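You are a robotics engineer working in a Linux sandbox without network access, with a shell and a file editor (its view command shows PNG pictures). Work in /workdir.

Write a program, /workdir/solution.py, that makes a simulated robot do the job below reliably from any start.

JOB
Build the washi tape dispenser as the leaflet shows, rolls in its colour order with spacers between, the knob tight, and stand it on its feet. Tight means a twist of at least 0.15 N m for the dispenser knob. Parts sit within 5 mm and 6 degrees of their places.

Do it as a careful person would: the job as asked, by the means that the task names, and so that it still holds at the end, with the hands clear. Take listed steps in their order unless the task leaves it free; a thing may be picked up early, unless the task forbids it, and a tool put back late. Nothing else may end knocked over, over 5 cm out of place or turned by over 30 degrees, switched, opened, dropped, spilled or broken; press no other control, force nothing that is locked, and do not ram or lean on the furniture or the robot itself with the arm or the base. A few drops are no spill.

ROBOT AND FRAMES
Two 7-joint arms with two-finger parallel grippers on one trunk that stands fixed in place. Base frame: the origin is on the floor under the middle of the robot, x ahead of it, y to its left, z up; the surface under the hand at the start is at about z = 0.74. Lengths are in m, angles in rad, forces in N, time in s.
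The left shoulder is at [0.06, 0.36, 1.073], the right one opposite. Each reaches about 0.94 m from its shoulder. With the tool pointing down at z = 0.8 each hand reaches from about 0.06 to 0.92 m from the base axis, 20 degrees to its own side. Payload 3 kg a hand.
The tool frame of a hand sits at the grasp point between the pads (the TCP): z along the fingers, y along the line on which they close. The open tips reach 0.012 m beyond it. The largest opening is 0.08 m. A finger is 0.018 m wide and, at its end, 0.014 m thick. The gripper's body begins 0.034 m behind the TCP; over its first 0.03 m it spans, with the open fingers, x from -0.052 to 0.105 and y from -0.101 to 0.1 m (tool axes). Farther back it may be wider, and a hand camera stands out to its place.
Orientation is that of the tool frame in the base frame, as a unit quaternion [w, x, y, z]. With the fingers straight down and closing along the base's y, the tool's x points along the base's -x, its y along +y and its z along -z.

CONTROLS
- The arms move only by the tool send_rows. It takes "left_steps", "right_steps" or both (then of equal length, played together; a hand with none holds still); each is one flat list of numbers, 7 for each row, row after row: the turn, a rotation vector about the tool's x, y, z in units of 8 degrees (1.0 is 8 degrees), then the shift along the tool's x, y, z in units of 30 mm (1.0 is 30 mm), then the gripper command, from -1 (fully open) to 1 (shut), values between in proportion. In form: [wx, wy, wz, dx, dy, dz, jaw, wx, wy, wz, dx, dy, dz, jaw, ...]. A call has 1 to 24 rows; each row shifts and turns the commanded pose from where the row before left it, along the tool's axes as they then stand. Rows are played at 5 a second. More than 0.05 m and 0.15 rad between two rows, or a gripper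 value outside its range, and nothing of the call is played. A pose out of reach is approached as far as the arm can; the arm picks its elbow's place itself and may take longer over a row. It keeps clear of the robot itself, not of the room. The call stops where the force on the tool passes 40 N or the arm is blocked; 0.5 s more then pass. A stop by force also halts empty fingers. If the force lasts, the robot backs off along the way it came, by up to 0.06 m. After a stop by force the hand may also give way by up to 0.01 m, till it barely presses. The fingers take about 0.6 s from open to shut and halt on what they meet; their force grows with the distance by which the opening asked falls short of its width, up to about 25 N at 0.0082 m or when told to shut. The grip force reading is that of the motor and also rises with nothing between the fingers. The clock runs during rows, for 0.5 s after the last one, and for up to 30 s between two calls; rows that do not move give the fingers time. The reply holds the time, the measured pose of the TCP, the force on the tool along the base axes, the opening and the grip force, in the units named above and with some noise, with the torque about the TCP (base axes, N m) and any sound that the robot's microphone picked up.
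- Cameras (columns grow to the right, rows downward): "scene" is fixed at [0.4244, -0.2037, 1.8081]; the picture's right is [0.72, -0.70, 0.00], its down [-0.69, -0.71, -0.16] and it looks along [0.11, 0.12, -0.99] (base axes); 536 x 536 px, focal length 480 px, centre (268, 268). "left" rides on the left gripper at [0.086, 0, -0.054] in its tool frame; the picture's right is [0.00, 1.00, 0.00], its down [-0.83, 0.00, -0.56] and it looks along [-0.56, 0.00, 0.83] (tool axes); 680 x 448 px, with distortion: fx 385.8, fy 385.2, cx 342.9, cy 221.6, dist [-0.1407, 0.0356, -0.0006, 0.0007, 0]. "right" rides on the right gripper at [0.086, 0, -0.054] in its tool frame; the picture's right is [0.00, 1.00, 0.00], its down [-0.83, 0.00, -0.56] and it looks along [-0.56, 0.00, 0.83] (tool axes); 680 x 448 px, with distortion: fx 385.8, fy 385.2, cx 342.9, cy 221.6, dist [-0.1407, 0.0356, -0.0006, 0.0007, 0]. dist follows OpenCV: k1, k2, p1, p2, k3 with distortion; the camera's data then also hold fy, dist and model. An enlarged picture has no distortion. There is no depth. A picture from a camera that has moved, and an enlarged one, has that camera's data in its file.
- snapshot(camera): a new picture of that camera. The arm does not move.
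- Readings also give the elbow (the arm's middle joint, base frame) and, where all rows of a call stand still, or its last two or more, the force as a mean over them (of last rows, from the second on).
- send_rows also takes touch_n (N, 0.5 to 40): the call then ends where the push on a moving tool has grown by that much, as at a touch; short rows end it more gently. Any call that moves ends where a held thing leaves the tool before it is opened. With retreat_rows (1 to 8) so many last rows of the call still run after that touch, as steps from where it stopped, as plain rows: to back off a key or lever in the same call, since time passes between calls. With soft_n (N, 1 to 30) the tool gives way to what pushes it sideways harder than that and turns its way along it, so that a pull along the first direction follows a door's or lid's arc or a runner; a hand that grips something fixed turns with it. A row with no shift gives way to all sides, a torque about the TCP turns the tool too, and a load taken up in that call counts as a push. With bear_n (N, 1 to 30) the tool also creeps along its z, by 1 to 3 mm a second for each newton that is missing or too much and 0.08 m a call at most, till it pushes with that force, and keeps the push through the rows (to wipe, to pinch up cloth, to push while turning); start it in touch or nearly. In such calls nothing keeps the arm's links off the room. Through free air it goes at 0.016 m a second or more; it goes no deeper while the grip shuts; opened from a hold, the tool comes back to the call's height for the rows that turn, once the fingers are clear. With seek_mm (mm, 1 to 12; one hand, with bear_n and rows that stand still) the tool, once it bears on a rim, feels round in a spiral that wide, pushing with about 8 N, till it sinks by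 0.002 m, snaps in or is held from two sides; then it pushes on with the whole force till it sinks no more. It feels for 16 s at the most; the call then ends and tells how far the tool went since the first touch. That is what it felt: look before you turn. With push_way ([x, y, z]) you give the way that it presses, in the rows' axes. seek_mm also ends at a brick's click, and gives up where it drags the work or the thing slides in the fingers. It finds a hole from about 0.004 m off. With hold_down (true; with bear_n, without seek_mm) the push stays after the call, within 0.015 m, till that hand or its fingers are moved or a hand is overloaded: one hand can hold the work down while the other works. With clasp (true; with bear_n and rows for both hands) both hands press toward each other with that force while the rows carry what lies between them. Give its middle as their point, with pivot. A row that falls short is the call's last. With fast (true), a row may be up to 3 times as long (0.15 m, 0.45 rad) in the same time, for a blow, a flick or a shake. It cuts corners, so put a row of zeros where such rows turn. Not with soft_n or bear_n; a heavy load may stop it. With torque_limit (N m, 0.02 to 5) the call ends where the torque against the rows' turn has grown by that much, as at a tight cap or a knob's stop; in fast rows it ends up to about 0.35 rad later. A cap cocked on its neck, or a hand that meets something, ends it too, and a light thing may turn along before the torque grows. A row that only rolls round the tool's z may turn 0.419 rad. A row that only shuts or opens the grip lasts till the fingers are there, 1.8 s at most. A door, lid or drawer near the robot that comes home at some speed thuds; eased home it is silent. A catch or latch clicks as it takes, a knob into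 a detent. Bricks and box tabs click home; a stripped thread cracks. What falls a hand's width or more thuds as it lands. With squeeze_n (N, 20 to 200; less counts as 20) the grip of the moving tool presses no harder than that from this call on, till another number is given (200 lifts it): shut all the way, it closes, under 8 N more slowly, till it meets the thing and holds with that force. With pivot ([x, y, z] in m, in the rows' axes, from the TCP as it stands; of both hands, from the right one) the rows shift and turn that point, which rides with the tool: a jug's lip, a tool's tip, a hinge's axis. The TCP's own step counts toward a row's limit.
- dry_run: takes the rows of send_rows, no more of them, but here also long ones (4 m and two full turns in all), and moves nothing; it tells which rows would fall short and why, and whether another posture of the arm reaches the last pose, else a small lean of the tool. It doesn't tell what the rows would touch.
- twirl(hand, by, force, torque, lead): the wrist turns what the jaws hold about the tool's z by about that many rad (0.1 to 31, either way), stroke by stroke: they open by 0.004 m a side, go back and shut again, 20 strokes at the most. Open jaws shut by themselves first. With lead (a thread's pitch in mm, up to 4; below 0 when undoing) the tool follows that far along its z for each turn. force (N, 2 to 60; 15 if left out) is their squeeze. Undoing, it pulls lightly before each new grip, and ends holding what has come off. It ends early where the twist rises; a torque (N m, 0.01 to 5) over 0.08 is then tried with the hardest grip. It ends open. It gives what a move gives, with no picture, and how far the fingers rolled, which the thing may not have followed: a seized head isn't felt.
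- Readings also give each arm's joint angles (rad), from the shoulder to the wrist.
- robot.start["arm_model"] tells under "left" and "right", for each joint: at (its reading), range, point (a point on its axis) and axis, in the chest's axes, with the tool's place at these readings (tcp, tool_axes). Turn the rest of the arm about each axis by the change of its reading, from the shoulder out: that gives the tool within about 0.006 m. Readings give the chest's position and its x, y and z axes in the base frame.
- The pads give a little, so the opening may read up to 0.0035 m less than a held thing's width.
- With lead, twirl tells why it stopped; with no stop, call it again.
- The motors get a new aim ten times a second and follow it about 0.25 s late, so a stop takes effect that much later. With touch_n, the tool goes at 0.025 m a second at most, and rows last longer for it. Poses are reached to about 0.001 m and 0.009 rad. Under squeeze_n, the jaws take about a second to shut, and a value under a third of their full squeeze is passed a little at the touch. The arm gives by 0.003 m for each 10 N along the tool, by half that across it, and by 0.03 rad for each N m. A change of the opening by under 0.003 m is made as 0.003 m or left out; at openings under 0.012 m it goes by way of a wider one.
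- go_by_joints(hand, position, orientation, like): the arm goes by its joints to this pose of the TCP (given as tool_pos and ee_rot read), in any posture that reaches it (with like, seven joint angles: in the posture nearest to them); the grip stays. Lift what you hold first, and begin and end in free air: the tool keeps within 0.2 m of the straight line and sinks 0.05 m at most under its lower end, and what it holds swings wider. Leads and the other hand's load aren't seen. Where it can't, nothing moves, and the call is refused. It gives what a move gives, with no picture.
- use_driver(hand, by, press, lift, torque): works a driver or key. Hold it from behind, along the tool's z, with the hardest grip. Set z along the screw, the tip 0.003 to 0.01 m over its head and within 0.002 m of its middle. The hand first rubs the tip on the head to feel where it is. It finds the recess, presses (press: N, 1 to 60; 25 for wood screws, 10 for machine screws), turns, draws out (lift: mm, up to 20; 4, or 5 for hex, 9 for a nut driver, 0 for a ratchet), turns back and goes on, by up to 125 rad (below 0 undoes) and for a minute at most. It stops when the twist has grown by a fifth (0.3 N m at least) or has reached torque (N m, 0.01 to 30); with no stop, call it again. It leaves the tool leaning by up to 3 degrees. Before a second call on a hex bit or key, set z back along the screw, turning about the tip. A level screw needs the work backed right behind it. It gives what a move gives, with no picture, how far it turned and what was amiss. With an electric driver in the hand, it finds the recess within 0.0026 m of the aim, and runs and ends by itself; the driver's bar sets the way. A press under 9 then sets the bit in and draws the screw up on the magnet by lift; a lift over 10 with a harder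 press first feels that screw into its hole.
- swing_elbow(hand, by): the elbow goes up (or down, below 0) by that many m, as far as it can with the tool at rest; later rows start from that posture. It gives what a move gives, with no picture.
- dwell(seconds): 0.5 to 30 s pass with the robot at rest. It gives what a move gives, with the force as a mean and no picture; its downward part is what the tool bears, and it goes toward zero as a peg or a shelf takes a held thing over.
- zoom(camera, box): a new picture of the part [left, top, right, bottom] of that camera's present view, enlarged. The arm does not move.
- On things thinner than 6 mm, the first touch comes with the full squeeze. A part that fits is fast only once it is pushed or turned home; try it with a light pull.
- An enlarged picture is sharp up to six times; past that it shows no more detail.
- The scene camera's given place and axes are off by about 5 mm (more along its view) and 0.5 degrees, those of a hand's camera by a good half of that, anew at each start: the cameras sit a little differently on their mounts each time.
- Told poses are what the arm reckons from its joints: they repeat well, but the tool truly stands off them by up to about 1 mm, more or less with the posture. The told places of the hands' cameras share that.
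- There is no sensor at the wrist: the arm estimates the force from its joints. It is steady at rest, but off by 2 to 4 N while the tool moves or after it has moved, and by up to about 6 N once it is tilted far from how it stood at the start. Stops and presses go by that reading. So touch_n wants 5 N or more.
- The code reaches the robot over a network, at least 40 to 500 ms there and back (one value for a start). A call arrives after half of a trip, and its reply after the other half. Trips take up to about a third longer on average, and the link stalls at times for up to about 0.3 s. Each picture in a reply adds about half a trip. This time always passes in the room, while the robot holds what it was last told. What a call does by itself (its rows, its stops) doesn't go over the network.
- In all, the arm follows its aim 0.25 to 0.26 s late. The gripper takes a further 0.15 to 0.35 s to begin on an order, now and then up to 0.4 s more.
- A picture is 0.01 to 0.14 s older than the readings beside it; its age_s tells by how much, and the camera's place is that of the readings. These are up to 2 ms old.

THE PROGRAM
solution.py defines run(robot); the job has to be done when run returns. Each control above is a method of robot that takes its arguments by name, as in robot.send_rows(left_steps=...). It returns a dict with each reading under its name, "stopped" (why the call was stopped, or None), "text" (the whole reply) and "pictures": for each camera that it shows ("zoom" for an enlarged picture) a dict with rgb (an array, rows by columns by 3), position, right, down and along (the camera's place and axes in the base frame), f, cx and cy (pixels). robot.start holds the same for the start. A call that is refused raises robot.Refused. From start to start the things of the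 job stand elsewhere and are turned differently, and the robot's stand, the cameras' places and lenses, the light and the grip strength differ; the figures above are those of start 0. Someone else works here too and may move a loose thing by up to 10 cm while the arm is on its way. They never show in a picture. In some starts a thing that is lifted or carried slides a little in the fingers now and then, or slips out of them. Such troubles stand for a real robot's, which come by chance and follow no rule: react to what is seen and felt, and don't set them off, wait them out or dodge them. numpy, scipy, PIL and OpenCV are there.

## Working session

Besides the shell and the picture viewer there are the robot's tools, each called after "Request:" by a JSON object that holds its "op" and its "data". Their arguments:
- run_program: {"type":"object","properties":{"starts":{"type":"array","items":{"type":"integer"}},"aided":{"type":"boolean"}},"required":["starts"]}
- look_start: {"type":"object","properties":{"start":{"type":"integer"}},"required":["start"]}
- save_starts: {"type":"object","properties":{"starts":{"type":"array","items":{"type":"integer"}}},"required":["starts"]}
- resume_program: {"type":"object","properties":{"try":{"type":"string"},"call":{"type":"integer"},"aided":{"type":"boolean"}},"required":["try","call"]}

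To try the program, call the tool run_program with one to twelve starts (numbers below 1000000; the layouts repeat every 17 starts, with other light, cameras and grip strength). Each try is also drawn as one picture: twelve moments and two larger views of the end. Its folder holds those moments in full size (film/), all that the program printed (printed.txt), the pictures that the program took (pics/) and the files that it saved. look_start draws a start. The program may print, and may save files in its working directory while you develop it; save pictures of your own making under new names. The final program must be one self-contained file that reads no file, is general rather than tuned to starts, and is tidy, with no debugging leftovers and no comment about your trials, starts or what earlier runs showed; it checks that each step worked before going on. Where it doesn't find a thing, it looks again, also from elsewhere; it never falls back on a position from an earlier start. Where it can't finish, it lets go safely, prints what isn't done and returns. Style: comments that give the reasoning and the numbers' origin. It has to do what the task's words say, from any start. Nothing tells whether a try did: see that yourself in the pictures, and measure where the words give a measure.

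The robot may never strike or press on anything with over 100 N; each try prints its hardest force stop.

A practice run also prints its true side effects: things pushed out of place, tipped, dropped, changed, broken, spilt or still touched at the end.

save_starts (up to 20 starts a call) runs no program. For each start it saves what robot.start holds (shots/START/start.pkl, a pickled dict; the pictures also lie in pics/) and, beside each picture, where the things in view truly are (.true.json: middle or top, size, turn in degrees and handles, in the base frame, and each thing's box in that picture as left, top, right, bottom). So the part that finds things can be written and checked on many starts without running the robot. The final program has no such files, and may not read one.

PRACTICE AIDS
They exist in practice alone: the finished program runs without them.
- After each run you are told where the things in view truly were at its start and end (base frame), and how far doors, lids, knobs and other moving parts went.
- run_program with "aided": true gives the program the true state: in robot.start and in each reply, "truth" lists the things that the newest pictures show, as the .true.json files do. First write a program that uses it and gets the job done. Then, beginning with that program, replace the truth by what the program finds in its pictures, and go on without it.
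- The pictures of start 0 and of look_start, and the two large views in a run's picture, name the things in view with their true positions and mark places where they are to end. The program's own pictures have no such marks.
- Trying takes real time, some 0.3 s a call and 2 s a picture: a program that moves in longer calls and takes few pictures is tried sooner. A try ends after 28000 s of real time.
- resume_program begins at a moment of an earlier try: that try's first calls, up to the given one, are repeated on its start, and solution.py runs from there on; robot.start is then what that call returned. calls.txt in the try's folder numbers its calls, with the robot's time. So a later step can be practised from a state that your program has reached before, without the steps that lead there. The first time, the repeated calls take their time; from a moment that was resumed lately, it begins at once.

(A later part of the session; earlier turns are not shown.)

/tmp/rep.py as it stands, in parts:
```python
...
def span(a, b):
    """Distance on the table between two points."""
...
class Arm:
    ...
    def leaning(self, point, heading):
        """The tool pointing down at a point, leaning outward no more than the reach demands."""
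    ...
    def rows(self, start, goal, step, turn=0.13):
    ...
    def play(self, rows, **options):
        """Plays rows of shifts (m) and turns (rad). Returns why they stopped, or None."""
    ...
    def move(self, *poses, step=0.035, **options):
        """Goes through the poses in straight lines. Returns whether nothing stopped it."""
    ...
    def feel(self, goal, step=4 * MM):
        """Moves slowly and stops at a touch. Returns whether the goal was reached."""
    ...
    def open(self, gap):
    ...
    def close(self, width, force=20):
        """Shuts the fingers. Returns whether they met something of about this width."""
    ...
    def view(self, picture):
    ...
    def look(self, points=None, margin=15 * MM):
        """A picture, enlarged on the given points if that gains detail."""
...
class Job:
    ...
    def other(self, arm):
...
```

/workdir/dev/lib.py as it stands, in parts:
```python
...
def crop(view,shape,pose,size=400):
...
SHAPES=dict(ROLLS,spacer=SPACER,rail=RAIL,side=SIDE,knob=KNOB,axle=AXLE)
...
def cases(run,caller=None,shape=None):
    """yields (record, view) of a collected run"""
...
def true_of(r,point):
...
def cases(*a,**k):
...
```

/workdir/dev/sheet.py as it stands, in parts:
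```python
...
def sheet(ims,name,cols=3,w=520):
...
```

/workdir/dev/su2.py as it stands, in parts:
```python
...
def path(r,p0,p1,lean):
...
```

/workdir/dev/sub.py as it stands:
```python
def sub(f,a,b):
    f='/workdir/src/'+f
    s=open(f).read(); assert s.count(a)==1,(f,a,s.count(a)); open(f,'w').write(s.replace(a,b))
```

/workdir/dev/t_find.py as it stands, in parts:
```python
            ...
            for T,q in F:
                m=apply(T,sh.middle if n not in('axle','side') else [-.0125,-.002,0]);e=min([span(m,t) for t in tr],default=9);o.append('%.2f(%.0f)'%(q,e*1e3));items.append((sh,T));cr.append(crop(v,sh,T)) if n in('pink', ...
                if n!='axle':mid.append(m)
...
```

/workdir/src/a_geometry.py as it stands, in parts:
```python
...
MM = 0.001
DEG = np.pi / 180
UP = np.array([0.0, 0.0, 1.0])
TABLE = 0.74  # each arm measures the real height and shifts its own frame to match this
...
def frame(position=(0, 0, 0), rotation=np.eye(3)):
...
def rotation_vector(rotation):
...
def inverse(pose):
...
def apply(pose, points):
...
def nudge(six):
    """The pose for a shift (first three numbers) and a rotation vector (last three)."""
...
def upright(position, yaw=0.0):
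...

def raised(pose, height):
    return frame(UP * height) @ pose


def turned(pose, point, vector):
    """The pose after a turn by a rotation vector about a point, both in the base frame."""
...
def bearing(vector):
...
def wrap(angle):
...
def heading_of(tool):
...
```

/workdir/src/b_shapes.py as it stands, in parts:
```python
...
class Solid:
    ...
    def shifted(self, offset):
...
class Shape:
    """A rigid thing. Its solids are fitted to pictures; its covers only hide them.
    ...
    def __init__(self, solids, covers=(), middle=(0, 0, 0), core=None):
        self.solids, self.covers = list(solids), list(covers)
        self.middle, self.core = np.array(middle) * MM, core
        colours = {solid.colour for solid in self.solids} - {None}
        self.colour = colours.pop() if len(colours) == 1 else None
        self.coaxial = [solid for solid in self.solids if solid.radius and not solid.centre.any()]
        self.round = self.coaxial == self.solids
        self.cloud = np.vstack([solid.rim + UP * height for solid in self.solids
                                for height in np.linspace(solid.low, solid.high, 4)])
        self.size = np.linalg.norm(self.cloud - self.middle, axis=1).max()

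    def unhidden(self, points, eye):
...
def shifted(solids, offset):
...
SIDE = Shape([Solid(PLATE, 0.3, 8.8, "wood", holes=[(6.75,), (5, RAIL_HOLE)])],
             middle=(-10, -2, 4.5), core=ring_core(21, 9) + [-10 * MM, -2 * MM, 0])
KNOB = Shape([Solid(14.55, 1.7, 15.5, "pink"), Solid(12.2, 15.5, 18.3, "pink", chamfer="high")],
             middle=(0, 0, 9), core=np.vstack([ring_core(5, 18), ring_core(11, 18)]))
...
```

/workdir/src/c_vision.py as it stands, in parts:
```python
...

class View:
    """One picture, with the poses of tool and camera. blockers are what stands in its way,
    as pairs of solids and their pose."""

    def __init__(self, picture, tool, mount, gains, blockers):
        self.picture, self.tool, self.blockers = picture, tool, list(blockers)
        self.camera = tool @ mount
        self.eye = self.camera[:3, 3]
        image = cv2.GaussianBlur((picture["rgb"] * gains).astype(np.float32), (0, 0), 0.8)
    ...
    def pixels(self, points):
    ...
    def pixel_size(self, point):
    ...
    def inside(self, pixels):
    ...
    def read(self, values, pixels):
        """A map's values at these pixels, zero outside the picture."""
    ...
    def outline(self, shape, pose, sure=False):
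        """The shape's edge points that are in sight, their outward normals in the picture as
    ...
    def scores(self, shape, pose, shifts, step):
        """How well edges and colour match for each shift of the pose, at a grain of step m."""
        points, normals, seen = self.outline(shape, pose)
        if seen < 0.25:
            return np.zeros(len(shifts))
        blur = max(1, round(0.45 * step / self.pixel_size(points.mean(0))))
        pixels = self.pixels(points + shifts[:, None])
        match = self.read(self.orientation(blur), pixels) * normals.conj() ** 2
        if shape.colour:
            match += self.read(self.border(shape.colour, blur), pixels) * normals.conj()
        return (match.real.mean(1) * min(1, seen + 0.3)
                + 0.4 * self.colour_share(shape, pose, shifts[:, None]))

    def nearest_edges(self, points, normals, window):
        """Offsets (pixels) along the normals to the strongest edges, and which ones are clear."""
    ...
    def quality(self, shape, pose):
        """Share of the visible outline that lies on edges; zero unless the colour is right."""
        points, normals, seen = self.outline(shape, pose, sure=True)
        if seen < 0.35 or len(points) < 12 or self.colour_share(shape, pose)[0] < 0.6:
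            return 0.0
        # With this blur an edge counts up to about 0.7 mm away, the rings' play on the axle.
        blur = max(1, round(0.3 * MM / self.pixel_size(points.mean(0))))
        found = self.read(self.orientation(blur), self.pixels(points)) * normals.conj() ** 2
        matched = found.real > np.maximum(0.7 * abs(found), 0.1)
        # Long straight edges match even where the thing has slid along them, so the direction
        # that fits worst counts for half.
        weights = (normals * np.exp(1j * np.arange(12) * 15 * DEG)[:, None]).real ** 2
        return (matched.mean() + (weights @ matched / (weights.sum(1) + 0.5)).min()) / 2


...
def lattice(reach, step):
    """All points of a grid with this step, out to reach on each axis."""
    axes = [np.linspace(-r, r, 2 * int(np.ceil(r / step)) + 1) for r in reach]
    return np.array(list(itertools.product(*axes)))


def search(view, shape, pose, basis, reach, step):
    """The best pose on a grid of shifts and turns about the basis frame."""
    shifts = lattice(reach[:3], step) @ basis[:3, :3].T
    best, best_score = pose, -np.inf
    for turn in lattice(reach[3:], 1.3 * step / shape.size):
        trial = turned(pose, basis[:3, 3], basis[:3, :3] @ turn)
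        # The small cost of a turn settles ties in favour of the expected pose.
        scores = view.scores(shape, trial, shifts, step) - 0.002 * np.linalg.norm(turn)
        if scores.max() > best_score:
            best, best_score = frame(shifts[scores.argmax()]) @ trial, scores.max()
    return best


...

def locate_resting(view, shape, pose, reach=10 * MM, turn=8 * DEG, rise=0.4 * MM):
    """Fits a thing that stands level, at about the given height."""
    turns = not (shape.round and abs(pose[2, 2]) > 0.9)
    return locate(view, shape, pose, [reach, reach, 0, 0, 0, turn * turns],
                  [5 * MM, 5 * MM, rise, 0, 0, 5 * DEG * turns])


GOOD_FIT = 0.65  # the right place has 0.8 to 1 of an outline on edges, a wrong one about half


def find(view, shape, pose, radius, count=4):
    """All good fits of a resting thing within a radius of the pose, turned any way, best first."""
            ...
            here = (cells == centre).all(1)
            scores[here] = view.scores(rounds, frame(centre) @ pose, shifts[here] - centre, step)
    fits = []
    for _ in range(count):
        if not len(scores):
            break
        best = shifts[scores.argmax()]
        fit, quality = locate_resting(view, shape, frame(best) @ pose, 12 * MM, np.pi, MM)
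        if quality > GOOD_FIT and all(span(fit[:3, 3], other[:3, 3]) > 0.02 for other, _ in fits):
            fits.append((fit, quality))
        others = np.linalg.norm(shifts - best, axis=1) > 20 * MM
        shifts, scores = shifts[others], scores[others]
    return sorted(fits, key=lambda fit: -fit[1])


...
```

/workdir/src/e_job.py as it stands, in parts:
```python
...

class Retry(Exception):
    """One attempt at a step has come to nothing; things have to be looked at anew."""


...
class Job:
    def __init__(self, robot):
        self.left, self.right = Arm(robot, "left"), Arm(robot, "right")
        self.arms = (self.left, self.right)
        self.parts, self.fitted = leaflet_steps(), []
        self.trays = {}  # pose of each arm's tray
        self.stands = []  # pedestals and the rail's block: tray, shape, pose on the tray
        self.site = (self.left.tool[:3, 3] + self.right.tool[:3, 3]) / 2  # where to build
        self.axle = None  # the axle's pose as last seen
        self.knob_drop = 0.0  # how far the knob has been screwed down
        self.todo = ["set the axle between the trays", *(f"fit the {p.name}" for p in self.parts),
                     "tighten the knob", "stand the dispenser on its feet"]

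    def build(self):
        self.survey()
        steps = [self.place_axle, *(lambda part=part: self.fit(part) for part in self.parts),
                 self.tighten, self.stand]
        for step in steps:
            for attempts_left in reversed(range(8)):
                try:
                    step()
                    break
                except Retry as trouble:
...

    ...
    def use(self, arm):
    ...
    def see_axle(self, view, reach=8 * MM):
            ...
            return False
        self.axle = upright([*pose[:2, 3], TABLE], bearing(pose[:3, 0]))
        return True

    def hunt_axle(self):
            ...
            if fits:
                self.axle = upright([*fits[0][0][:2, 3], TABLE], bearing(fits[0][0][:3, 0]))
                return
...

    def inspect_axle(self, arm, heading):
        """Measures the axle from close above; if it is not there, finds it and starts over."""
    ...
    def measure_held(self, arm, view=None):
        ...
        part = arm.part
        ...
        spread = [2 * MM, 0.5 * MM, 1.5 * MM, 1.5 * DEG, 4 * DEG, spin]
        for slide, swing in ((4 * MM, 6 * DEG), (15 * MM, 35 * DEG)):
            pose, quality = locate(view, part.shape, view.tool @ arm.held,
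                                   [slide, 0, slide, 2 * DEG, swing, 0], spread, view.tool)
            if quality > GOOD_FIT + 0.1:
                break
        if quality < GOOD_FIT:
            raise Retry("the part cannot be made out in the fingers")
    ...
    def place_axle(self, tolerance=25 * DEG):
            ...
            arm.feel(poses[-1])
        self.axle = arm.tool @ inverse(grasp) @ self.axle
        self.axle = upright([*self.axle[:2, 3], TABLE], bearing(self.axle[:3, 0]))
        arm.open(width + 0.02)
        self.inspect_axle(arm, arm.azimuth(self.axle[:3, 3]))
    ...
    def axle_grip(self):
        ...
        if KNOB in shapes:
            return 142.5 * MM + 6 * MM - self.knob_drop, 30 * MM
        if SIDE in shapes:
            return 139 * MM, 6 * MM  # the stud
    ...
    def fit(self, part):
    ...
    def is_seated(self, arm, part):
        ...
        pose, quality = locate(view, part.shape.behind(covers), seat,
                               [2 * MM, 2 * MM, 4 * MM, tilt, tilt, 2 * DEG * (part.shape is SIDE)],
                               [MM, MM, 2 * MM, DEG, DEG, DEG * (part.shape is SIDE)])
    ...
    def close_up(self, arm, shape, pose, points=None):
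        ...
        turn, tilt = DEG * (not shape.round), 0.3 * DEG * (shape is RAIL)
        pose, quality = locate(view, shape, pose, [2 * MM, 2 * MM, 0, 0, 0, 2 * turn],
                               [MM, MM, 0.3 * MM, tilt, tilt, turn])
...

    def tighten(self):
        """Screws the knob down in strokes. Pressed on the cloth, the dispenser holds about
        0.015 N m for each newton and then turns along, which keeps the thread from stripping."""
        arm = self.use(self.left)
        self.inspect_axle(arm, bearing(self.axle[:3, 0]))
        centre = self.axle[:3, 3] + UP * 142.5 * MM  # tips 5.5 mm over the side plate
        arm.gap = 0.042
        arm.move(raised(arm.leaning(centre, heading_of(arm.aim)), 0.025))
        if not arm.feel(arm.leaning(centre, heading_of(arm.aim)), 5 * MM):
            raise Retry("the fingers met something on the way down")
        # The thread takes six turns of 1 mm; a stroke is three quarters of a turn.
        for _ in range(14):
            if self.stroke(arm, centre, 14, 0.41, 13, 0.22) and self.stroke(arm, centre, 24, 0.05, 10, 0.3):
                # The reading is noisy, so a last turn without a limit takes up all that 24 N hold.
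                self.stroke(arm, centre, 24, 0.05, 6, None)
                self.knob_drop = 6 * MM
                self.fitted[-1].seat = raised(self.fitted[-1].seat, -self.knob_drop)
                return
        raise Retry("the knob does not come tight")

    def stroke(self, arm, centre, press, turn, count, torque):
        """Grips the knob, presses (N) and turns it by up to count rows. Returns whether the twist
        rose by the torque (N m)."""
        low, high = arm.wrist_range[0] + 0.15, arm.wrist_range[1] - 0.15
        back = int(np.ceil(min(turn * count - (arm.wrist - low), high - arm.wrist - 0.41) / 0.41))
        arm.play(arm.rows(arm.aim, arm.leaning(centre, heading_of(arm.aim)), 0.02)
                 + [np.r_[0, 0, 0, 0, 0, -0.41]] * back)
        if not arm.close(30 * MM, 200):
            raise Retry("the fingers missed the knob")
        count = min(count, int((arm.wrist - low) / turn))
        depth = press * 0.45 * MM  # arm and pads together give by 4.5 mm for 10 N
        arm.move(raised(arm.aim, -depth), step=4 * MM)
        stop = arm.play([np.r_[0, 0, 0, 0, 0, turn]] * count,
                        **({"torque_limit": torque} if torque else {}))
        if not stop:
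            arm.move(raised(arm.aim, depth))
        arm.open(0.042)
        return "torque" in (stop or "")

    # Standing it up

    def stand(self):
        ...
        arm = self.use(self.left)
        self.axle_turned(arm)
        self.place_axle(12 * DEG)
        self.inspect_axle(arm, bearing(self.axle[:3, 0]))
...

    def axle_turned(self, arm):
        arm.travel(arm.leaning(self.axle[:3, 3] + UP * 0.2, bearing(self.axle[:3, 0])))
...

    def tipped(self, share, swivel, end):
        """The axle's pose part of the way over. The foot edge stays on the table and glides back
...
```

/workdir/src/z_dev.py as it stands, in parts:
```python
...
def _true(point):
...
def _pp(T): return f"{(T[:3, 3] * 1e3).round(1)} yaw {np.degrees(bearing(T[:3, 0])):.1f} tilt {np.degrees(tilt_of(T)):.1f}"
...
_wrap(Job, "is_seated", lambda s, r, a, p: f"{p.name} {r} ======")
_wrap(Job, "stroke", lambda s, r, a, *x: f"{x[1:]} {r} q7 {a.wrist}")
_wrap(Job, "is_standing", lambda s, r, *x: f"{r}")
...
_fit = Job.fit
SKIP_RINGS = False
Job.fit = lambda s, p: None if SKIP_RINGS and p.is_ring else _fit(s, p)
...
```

View /workdir/view/rep2.png

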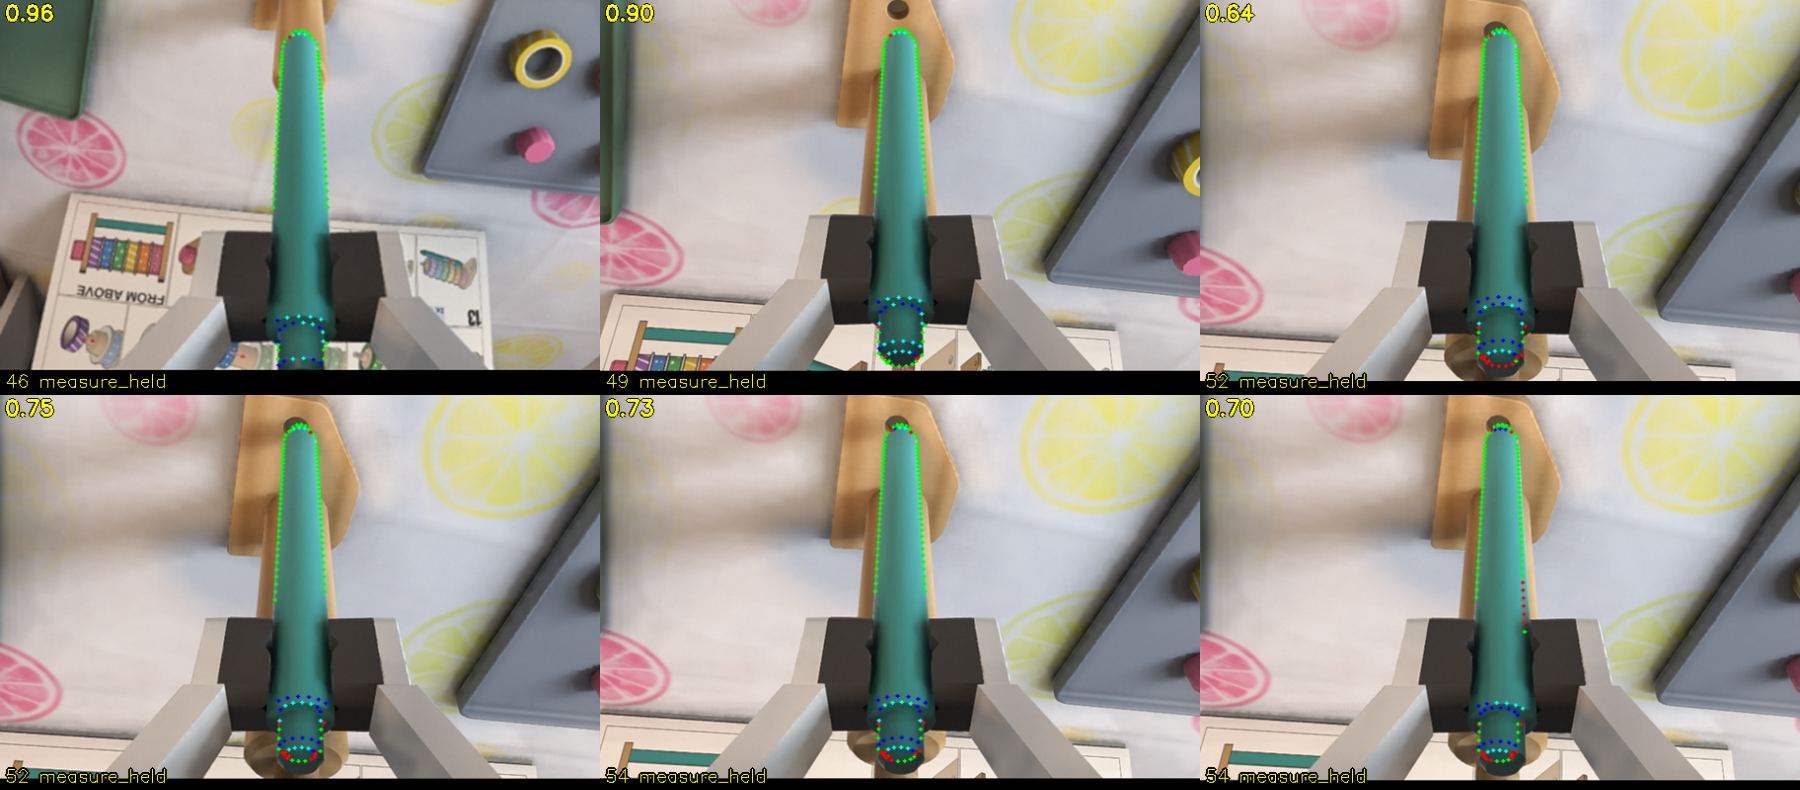

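View /workdir/view/rep.png

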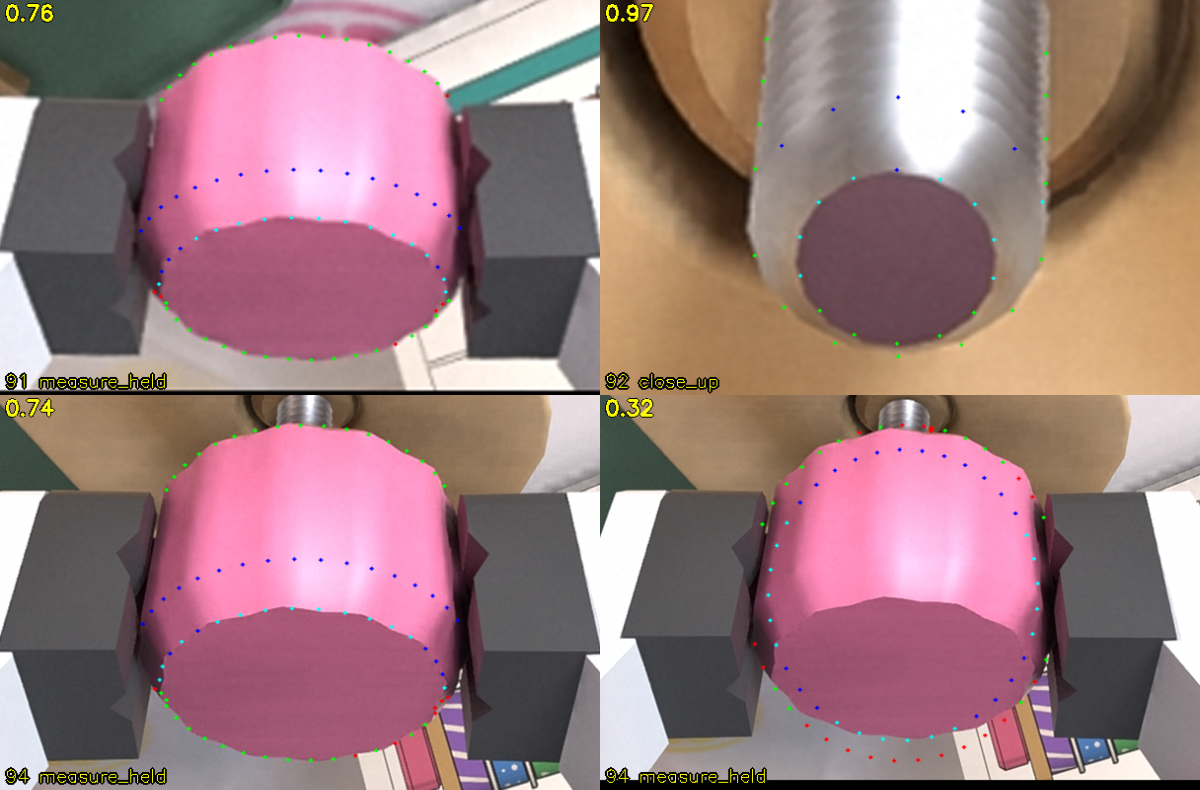

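```bash
cd /workdir && python - <<'E'
import sys,re; sys.path.insert(0,'dev')
from sub import sub
s=open('src/c_vision.py').read()
a=s.index('def search(view'); b=s.index('def locate_resting')
s=s[:a]+'''def strides(shape, pose, basis, step):
    """The shifts and turns about the basis frame that move the shape by about one step."""
    points = apply(inverse(basis) @ pose, shape.cloud) ** 2
    levers = np.sqrt((points.sum(1, keepdims=True) - points).max(0))
    return np.r_[step, step, step, 1.3 * step / levers]


def search(view, shape, pose, basis, reach, step):
    """The best pose on a grid of shifts and turns about the basis frame."""
    shifts = lattice(reach[:3], step) @ basis[:3, :3].T
    best, best_score = pose, -np.inf
    for turn in lattice(reach[3:], strides(shape, pose, basis, step)[3:]):
        trial = turned(pose, basis[:3, 3], basis[:3, :3] @ turn)
        # The small cost of a turn settles ties in favour of the expected pose.
        scores = view.scores(shape, trial, shifts, step) - 0.002 * np.linalg.norm(turn)
        if scores.max() > best_score:
            best, best_score = frame(shifts[scores.argmax()]) @ trial, scores.max()
    return best


def refine(view, shape, pose, expected, basis, spread):
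    """Least squares on sub-pixel edges near a pose. spread tells for each shift and turn about
    the basis frame how far the thing may plausibly be from the expected pose; zero holds it."""
    free = np.flatnonzero(spread)
    spread = np.asarray(spread)[free]

    def moved(units):
        six = np.zeros(6)
        six[free] = units * spread
        return basis @ nudge(six) @ inverse(basis)

    offset = inverse(basis) @ pose @ inverse(expected) @ basis
    units = np.r_[offset[:3, 3], rotation_vector(offset[:3, :3])][free] / spread
    for window in (1.2 * MM, 0.8 * MM, 0.55 * MM):
        points, normals, _ = view.outline(shape, moved(units) @ expected)
        if len(points) < 12:
            break
        size = view.pixel_size(points.mean(0))
        offsets, clear = view.nearest_edges(points, normals, max(2.0, window / size))
        resting = apply(inverse(moved(units)), points)
        flow = [view.pixels(apply(moved(units + 0.01 * e), resting)) - view.pixels(points)
                for e in np.eye(len(free))]
        rates = (np.array(flow) @ [1, 1j] * normals.conj()).real.T[clear] * size / 0.01
        gaps, change = offsets[clear] * size, np.zeros(len(free))
        # Errors of neighbouring points go together: an outline is worth about 20 independent
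        # points, each good to 0.15 mm. Beyond twice its spread, the expectation loses weight.
        worth = 20 / max(len(gaps), 20) / (0.15 * MM) ** 2
        trust = np.eye(len(free)) / (1 + units @ units / 4)
        for _ in range(6):
            weights = worth / (1 + ((gaps - rates @ change) / (0.3 * window)) ** 2)
            change = np.linalg.solve(rates.T * weights @ rates + trust,
                                     rates.T * weights @ gaps - trust @ units)
        units += change
    return moved(units) @ expected


def locate(view, shape, expected, reaches, spread, basis=None):
    """Fits a shape where it is expected and, coarse to fine, within each of the reaches until
    one fit is beyond doubt. Returns the best pose and the quality of its fit.

    reaches and spread refer to the basis frame, by default the base axes at the shape's middle.
    """
    basis = frame(apply(expected, shape.middle)) if basis is None else basis
    finest = max(MM, 1.5 * view.pixel_size(apply(expected, shape.middle)))

    def judged(pose, bonus):
        pose = refine(view, shape, pose, expected, basis, spread)
        quality = view.quality(shape, pose)
        return quality + view.scores(shape, pose, np.zeros((1, 3)), finest)[0] + bonus, quality, pose

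    fits = [judged(expected, 0.05)]
    for reach in reaches:
        pose, centre = expected, basis
        for step in (3 * finest, finest):
            pose = search(view, shape, pose, centre, np.array(reach, float), step)
            centre = frame(apply(pose @ inverse(expected), basis[:3, 3]), basis[:3, :3])
            reach = np.minimum(reach, strides(shape, pose, centre, step))
        fits.append(judged(pose, 0))
        _, quality, pose = max(fits, key=lambda fit: fit[0])
        if quality > GOOD_FIT + 0.15:
            break
    return pose, quality


'''+s[b:]
s=s.replace('''    return locate(view, shape, pose, [reach, reach, 0, 0, 0, turn * turns],''','''    return locate(view, shape, pose, [[reach, reach, 0, 0, 0, turn * turns]],''')
s=s.replace('''    axes = [np.linspace(-r, r, 2 * int(np.ceil(r / step)) + 1) for r in reach]
''','''    counts = 2 * np.ceil(np.divide(reach, step)).astype(int) + 1
    axes = [np.linspace(-end, end, count) for end, count in zip(reach, counts)]
''')
s=s.replace('''        return (match.real.mean(1) * min(1, seen + 0.3)
''','''        # Rare directions weigh more, so that a rod's short ends count as much as its sides.
        weights = 1 / ((normals[:, None] * normals.conj()).real ** 2).sum(1)
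        return (match.real @ weights / weights.sum() * min(1, seen + 0.3)
''')
s=s.replace('''GOOD_FIT = 0.65  # the right place has 0.8 to 1 of an outline on edges, a wrong one about half


''','')
s=s.replace('''class View:''','''GOOD_FIT = 0.65  # the right place has 0.8 to 1 of an outline on edges, a wrong one about half


class View:''')
open('src/c_vision.py','w').write(s)
sub('b_shapes.py','''        self.size = np.linalg.norm(self.cloud - self.middle, axis=1).max()
''','')
sub('e_job.py','''        for slide, swing in ((4 * MM, 6 * DEG), (15 * MM, 35 * DEG)):
            pose, quality = locate(view, part.shape, view.tool @ arm.held,
                                   [slide, 0, slide, 2 * DEG, swing, 0], spread, view.tool)
            if quality > GOOD_FIT + 0.1:
                break
''','''        reaches = [[4 * MM, 0, 4 * MM, 0, 5 * DEG, 0], [15 * MM, 0, 15 * MM, 0, 35 * DEG, 0]]
        pose, quality = locate(view, part.shape, view.tool @ arm.held, reaches, spread, view.tool)
''')
sub('e_job.py','''                               [2 * MM, 2 * MM, 4 * MM, tilt, tilt, 2 * DEG * (part.shape is SIDE)],''','''                               [[2 * MM, 2 * MM, 4 * MM, tilt, tilt, 2 * DEG * (part.shape is SIDE)]],''')
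sub('e_job.py','''[2 * MM, 2 * MM, 0, 0, 0, 2 * turn],''','''[[2 * MM, 2 * MM, 0, 0, 0, 2 * turn]],''')
s=open('src/e_job.py').read()
a=s.index('    def tighten(self):'); b=s.index('    # Standing it up')
s=s[:a]+'''    def tighten(self):
        """Screws the knob down in strokes, pressing so that the cloth holds the dispenser still.

        The cloth holds 0.014 N m for each newton, and then lets the dispenser turn along. When
        that happens under 26 N, the knob has taken twice the twist asked for; as it can never
        take much more, the thread is safe. The arm's own torque reading is too noisy for this.
        """
        arm = self.use(self.left)
        self.inspect_axle(arm, bearing(self.axle[:3, 0]))
        arm.gap = KNOB_WIDTH + 0.012
        grasp = arm.leaning(self.axle[:3, 3] + UP * TURNING_HEIGHT, heading_of(arm.aim))
        arm.move(raised(grasp, 0.025))
        if not arm.feel(grasp, 5 * MM):
            raise Retry("the fingers met something on the way down")
        for _ in range(12):  # the thread takes six turns, which are eight strokes
            if self.stroke(arm, 10, 280 * DEG) and self.stroke(arm, 26, 45 * DEG):
                self.fitted[-1].seat = frame(UP * 125 * MM)
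                return
        raise Retry("the knob does not come tight")

    def stroke(self, arm, press, angle):
        """Grips the knob, presses (N) and turns it. Returns whether the dispenser turned along."""
        def rolls(turn, row):
            count = int(np.ceil(abs(turn) / row))
            return [np.r_[0, 0, 0, 0, 0, turn / count] for _ in range(count)]

        grasp = arm.leaning(self.axle[:3, 3] + UP * TURNING_HEIGHT, heading_of(arm.aim))
        back = max(angle - (arm.wrist - arm.wrist_range[0] - 0.15), 0)
        arm.play(arm.rows(arm.aim, grasp, 0.02) + rolls(-back, 0.41))
        if not arm.close(KNOB_WIDTH, 200):
            raise Retry("the fingers missed the knob")
        idle = arm.push
        for _ in range(3):
            missing = press - (arm.push - idle)
            if missing > 0.1 * press + 1:  # arm and pads together give by 0.6 mm for 1 N
                arm.move(raised(arm.aim, -missing * 0.55 * MM), step=4 * MM)
        pressed = arm.push - idle > 0.75 * press
        pressed &= arm.play(rolls(angle, angle / 12)) is None
        arm.move(raised(arm.aim, grasp[2, 3] - arm.aim[2, 3]))
        arm.open(KNOB_WIDTH + 0.012)
        seat = self.fitted[-2].seat
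        knob = shifted(KNOB.solids, self.fitted[-1].seat[:3, 3] - seat[:3, 3])
        side, quality = locate_resting(arm.look(), Shape(SIDE.solids, knob), self.axle @ seat,
                                       3 * MM, np.pi)
        if quality < GOOD_FIT:
            raise Retry("the side cannot be made out")
        before, self.axle = self.axle, standing(side)
        return pressed and abs(wrap(bearing(self.axle[:3, 0]) - bearing(before[:3, 0]))) > 8 * DEG

'''+s[b:]
a=s.index('    def axle_turned(self'); b=s.index('    def tipped(self')
s=s[:a]+s[b:]
s=s.replace("        self.axle_turned(arm)\n","")
s=s.replace("upright([*pose[:2, 3], TABLE], bearing(pose[:3, 0]))","standing(pose)")
s=s.replace("upright([*fits[0][0][:2, 3], TABLE], bearing(fits[0][0][:3, 0]))","standing(fits[0][0])")
s=s.replace('''        self.axle = arm.tool @ inverse(grasp) @ self.axle
        self.axle = upright([*self.axle[:2, 3], TABLE], bearing(self.axle[:3, 0]))
''','''        self.axle = standing(arm.tool @ inverse(grasp) @ self.axle)
''')
s=s.replace('''        self.knob_drop = 0.0  # how far the knob has been screwed down
''','')
s=s.replace('''            return 142.5 * MM + 6 * MM - self.knob_drop, 30 * MM
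''','''            return TURNING_HEIGHT, KNOB_WIDTH
''')
s=s.replace("arm.close(30 * MM, 200)","arm.close(KNOB_WIDTH, 200)")
s=s.replace('''class Retry(Exception):''','''KNOB_WIDTH = 30 * MM
TURNING_HEIGHT = 142.5 * MM  # of the grasp on the knob: the tips stay 5.5 mm over the side


class Retry(Exception):''')
open('src/e_job.py','w').write(s)
sub('a_geometry.py','''def raised(pose, height):''','''def standing(pose):
    """The pose on the table under this one."""
    return upright([*pose[:2, 3], TABLE], bearing(pose[:3, 0]))


def raised(pose, height):''')
sub('z_dev.py','''{x[1:]} {r} q7 {a.wrist}")''','''{x} {r} q7 {a.wrist} {_pp(s.axle)} {_true(apply(s.axle, [0, 0, .137]))}")''')
E
cat > dev/t1.py <<'E'
from lib import *
ims=[]
for run in sys.argv[1:]:
  for r,v in cases(run,'measure_held'):
    sh=SHAPES[r['shape']]
    spin = 0 if sh.round else 1.5 * DEG;t0=time.time()
    p,q=locate(v,sh,r['guess'],[[4*MM,0,4*MM,0,5*DEG,0],[15*MM,0,15*MM,0,35*DEG,0]],[2*MM,.5*MM,1.5*MM,1.5*DEG,4*DEG,spin],v.tool)
    h=inverse(v.tool)@p;g=inverse(v.tool)@r['guess'];t=true_of(r,apply(p,sh.middle))
    print(run[-1],r['n'],r['side'],r['shape'],'q %.2f'%q,'vs guess',((apply(h,sh.middle)-apply(g,sh.middle))*1e3).round(1),np.degrees(h[:2,2]).round(1),'vs truth (tool axes)',((apply(p,sh.middle)-t['centre'])@v.tool[:3,:3]*1e3).round(1),t['tilt'],'%.1fs'%(time.time()-t0))
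    ims.append(crop(v,sh,p))
sheet(ims[:12],'t1',3,600)
E
for r in 013_start1 013_start2 013_start4 013_start6; do python dev/collect.py $r & done; wait; python dev/t1.py 013_start1 013_start2 013_start4 013_start6 012_start2
```

```text
81
95
106
96
1 46 left rail q 0.96 vs guess [0.5 0.1 0.6] [-0.4  0.1] vs truth (tool axes) [-1.  -1.4  2.3] 0 0.1s
1 49 left rail q 0.86 vs guess [ 0.8  0.1 -0.7] [-0.1  0.1] vs truth (tool axes) [-0.1 -0.7  1.7] 1 0.1s
1 52 left rail q 0.86 vs guess [ 0.5 -0.  -0.3] [-0.1  0. ] vs truth (tool axes) [-0.6 -1.3  1.2] 0 0.1s
1 54 left rail q 0.62 vs guess [ 3.7  0.  -3.1] [0.3 0. ] vs truth (tool axes) [-1.4  0.1  3.6] 2 0.2s
1 56 left rail q 0.65 vs guess [ 4.2  0.1 -3.1] [-2.4 -0.3] vs truth (tool axes) [-5.1 -0.8  7.2] 5 0.3s
2 48 left rail q 0.91 vs guess [ 0.6 -0.1 -0.9] [-0.3 -0.2] vs truth (tool axes) [ 0.8 -0.2 -1.6] 0 0.1s
2 51 left rail q 0.86 vs guess [ 0.8  0.  -0.7] [-0.1 -0.2] vs truth (tool axes) [ 0.4 -0.4 -1.9] 1 0.1s
2 54 left rail q 0.90 vs guess [ 0.3 -0.  -0.2] [-0.  -0.2] vs truth (tool axes) [ 0.8 -0.6 -2.9] 0 0.1s
2 70 right side q 0.90 vs guess [-0.4 -0.2  0.5] [-0.  -0.2] vs truth (tool axes) [-3.6 -0.7  1. ] 0 0.1s
2 74 right side q 0.82 vs guess [0. 0. 0.] [ 0.1 -0.3] vs truth (tool axes) [-3.6 -0.4  0.8] 0 0.1s
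2 90 left knob q 0.87 vs guess [ 0.4 -0.2 -0.4] [-0.1 -0.2] vs truth (tool axes) [ 1.5  0.1 -1.8] 0 0.1s
2 93 left knob q 0.85 vs guess [-0.  0. -0.] [-0.2  0.1] vs truth (tool axes) [ 1.1 -0.3 -2.2] 0 0.1s
4 46 left rail q 0.92 vs guess [-0.2  0.5  0.4] [-0.2  0.3] vs truth (tool axes) [-0.4  1.6  3.3] 0 0.1s
4 49 left rail q 0.93 vs guess [ 1.5  0.1 -2.9] [-0.1  0.3] vs truth (tool axes) [-0.5  0.9  2.5] 0 0.1s
4 52 left rail q 0.87 vs guess [ 0.3  0.  -0.2] [-0.1  0.2] vs truth (tool axes) [-0.2  1.2  2.8] 0 0.1s
4 70 right side q 0.74 vs guess [-0.4 -0.1  0.1] [-0.6 -0.9] vs truth (tool axes) [-3.5 -0.5  0.5] 0 0.2s
4 74 right side q 0.78 vs guess [-0.1 -0.1  0.1] [ 0.4 -0.4] vs truth (tool axes) [-3.   0.2  1.5] 1 0.2s
4 90 left knob q 0.91 vs guess [-0.1  0.8  0.6] [-0.2  0.2] vs truth (tool axes) [0.  1.  1.7] 0 0.1s
4 93 left knob q 0.78 vs guess [ 0.3  0.  -0.2] [-0.1  0.4] vs truth (tool axes) [0.1 1.  2.2] 0 0.2s
6 49 left rail q 0.91 vs guess [ 0.5  0.  -0. ] [-0.4  0.1] vs truth (tool axes) [-1.1 -0.   0.4] 0 0.1s
6 52 left rail q 0.89 vs guess [ 1.2  0.1 -1.1] [-0.1  0.1] vs truth (tool axes) [ 0.1 -0.1 -0.4] 0 0.1s
6 55 left rail q 0.83 vs guess [ 0.2  0.  -0.2] [-0.   0.1] vs truth (tool axes) [ 0.1 -0.2  0.2] 0 0.1s
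6 71 right side q 0.86 vs guess [-0.7 -0.1  0.4] [ 0.2 -0.3] vs truth (tool axes) [-3.5  0.   1.9] 0 0.1s
6 75 right side q 0.80 vs guess [-0.  0. -0.] [ 0.3 -0.4] vs truth (tool axes) [-2.6  0.2  0.5] 0 0.1s
6 91 left knob q 0.76 vs guess [0.1 0.1 0.2] [-0.4 -0.1] vs truth (tool axes) [ 0.7 -0.2 -0.5] 1 0.1s
6 94 left knob q 0.74 vs guess [-0.1  0.1 -0. ] [-0.2 -0.3] vs truth (tool axes) [ 0.1 -0.6 -1. ] 0 0.2s
6 105 left knob q 0.78 vs guess [0.3 0.1 0.2] [-0.4 -0.5] vs truth (tool axes) [ 0.6 -0.6 -0.1] 0 0.1s
6 108 left knob q 0.95 vs guess [-0.1  0.  -0. ] [-0.1 -0.4] vs truth (tool axes) [ 0.6 -0.5 -0.2] 0 0.1s
2 48 left pink q 0.98 vs guess [-0.9  0.2  0.8] [-0.6 -0.1] vs truth (tool axes) [-0.1  0.2 -1.3] 0 0.1s
2 61 right spacer q 0.82 vs guess [ 0.5  0.4 -0.1] [-0.7 -0.3] vs truth (tool axes) [ 0.3  0.4 -0.4] 0 0.1s
2 72 right spacer q 0.84 vs guess [ 0.2  0.4 -0.1] [-0.5  0.2] vs truth (tool axes) [ 1.1 -0.  -0.9] 0 0.1s
2 94 left orange q 0.98 vs guess [-0.8  0.1  1.9] [-0.6  0.4] vs truth (tool axes) [ 0.3  0.1 -1.9] 0 0.1s
2 107 right spacer q 0.85 vs guess [0.  0.3 0.3] [-0.5  0. ] vs truth (tool axes) [ 0.4 -0.2  0.1] 0 0.1s
2 120 left yellow q 0.96 vs guess [-0.9  0.2  1. ] [-0.3 -0.1] vs truth (tool axes) [-0.1 -0.  -1.3] 0 0.1s
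2 133 right spacer q 0.84 vs guess [-0.3  0.4 -0.3] [-0.5  0.1] vs truth (tool axes) [ 0.1  0.6 -0.7] 0 0.1s
2 146 left green q 0.99 vs guess [-1.   0.2  0.8] [-0.4  0.1] vs truth (tool axes) [ 0.2  0.1 -1.8] 0 0.1s
2 159 right spacer q 0.88 vs guess [-0.1  0.4 -0.1] [-0.5  0. ] vs truth (tool axes) [ 0.6 -0.  -0.8] 0 0.1s
2 172 left blue q 0.99 vs guess [-0.8  0.2  1.1] [-0.4 -0.2] vs truth (tool axes) [-0.3  0.  -0.8] 0 0.1s
2 185 right spacer q 0.89 vs guess [-0.1  0.4 -0. ] [-0.4 -0.2] vs truth (tool axes) [ 0.4  0.5 -0.5] 0 0.1s
2 198 left purple q 0.96 vs guess [-1.4  0.2  0.5] [-0.3  0. ] vs truth (tool axes) [-0.6 -0.4 -1.7] 0 0.1s
2 210 left rail q 0.90 vs guess [ 1.1  0.4 -0.7] [-0.2 -0.2] vs truth (tool axes) [ 0.6  0.1 -2.3] 0 0.1s
2 213 left rail q 0.86 vs guess [ 0.8  0.3 -0.2] [-0.1 -0.2] vs truth (tool axes) [ 1.5 -0.7 -1.7] 0 0.1s
2 229 right side q 0.90 vs guess [-0.4  0.3  0.6] [ 0.3 -0.1] vs truth (tool axes) [-3.9 -1.2 -0.5] 0 0.1s
2 244 right side q 0.88 vs guess [-0.5  0.3  0.7] [ 0.3 -0.2] vs truth (tool axes) [-3.1 -0.6 -0.1] 0 0.1s
2 255 right side q 0.89 vs guess [-1.1  0.3  1. ] [ 0.3 -0.1] vs truth (tool axes) [-2.9  0.6  0.2] 0 0.1s
2 270 right side q 0.91 vs guess [-0.1  0.4  0.8] [0.2 0.1] vs truth (tool axes) [-2.1  0.3  0.1] 0 0.1s
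2 283 right side q 0.87 vs guess [-0.7  0.3  0.3] [0.3 0. ] vs truth (tool axes) [-2.8  0.1  0.1] 0 0.1s
2 299 right side q 0.92 vs guess [-0.5  0.4  0.3] [-0.   0.1] vs truth (tool axes) [-2.5 -0.5  0.2] 0 0.1s
2 312 right side q 0.85 vs guess [-0.   0.3  0. ] [0.2 0. ] vs truth (tool axes) [-3.3 -0.1  0.2] 0 0.1s
2 323 right side q 0.92 vs guess [-0.1  0.4  0.4] [ 0.2 -0. ] vs truth (tool axes) [-2.1  0.7 -0.5] 0 0.1s
```

```bash
cd /workdir && python - <<'E'
import sys,re; sys.path.insert(0,'dev')
from sub import sub
sub('c_vision.py','''        return (matched.mean() + (weights @ matched / (weights.sum(1) + 0.5)).min()) / 2
''','''        worst = ((weights @ matched + 1.5 * matched.mean()) / (weights.sum(1) + 2)).min()
        return (matched.mean() + worst) / 2
''')
sub('e_job.py','reversed(range(8))','reversed(range(ATTEMPTS))')
sub('e_job.py','KNOB_WIDTH = 30 * MM\n','ATTEMPTS = 8  # at each step\nKNOB_WIDTH = 30 * MM\n')
sub('z_dev.py','SKIP_RINGS = False','SKIP_RINGS = False; ATTEMPTS = 4')
E
python dev/t_find.py 0 4 9 15 16; ./mk.sh; python -m pyflakes solution.py 2>&1 | head
```

```text
0 left 2.0s pink:1.00(7) orange:1.00(7) yellow:1.00(8) green:1.00(9) blue:1.00(7) purple:1.00(8) knob:0.99(7) rail:0.93(6) axle:0.86(7) tray 0.51 []
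0 right 3.0s spacer:1.00(2),1.00(3),1.00(3),0.99(4),0.99(4) side:0.95(3),0.64(273) axle:0.77(1) tray 0.73 [(2, 0)]
4 left 1.9s pink:1.00(4) orange:1.00(3) yellow:1.00(4) green:1.00(5) blue:1.00(4) purple:0.97(3) knob:0.99(4) rail:0.89(8) axle:0.86(5) tray 0.48 [(9, 0)]
4 right 2.7s spacer:1.00(3),0.99(3),0.99(4),0.99(3),0.99(2) side:0.73(4),0.72(264) axle:0.81(3) tray 0.77 []
9 left 1.9s pink:1.00(1) orange:1.00(2) yellow:0.97(2) green:1.00(2) blue:1.00(2) purple:1.00(2) knob:0.99(2) rail:0.93(2) axle: tray 0.61 [(2, 0)]
9 right 2.7s spacer:1.00(3),1.00(4),0.99(5),0.99(6),0.99(5) side:0.96(6),0.75(224) axle:0.90(4) tray 0.72 []
15 left 1.9s pink:0.98(2) orange:1.00(2) yellow:1.00(4) green:1.00(3) blue:1.00(2) purple:0.92(3) knob:0.99(2) rail:0.87(29) axle:0.84(1) tray 0.53 [(3, 0)]
15 right 2.5s spacer:0.99(3),0.99(4),0.99(3),0.99(4),0.99(5) side:0.96(3),0.69(333) axle:0.85(2) tray 0.71 []
16 left 2.5s pink:0.97(0) orange:1.00(1) yellow:1.00(4) green:0.98(1) blue:1.00(2) purple:0.94(1) knob:0.99(2) rail:0.84(5) axle: tray 0.60 []
16 right 2.6s spacer:1.00(4),1.00(5),0.99(4),0.99(6),0.99(5) side:0.98(4),0.72(294) axle:0.66(6) tray 0.67 [(2, 0)]
1627 solution.py
python3.13: No module named pyflakes
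```

```bash
cd /workdir && python - <<'E'
import sys,re; sys.path.insert(0,'dev')
from sub import sub
sub('c_vision.py','''        if quality > GOOD_FIT and all(span(fit[:3, 3], other[:3, 3]) > 0.02 for other, _ in fits):
''','''        whole = view.inside(view.pixels(apply(fit, shape.cloud))).mean() > 0.9
        new = all(span(fit[:3, 3], other[:3, 3]) > 0.02 for other, _ in fits)
        if quality > GOOD_FIT and whole and new:
''')
E
sed -i "s/if n in('pink','green','knob','rail','axle')/if n in os.environ.get('SHOW','rail,axle,side').split(',')/; s/^from lib import \*/from lib import *\nimport os/" dev/t_find.py; python dev/t_find.py 4 15 16
```

```text
4 left 2.0s pink:1.00(4) orange:1.00(3) yellow:1.00(4) green:1.00(5) blue:1.00(4) purple:0.97(3) knob:0.99(4) rail:0.89(8) axle:0.86(5) tray 0.48 [(9, 0)]
4 right 2.6s spacer:1.00(3),0.99(3),0.99(4),0.99(3),0.99(2) side:0.73(4),0.72(264) axle:0.81(3) tray 0.77 []
15 left 1.9s pink:0.98(2) orange:1.00(2) yellow:1.00(4) green:1.00(3) blue:1.00(2) purple:0.92(3) knob:0.99(2) rail: axle:0.84(1) tray 0.54 [(4, 0)]
15 right 2.5s spacer:0.99(3),0.99(4),0.99(3),0.99(4),0.99(5) side:0.96(3),0.69(333) axle:0.85(2) tray 0.71 []
16 left 2.5s pink:0.97(0) orange:1.00(1) yellow:1.00(4) green:0.98(1) blue:1.00(2) purple:0.94(1) knob:0.99(2) rail:0.84(5) axle: tray 0.60 []
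16 right 2.6s spacer:1.00(4),1.00(5),0.99(4),0.99(6),0.99(5) side:0.98(4),0.72(294) axle:0.66(6) tray 0.67 [(2, 0)]
```

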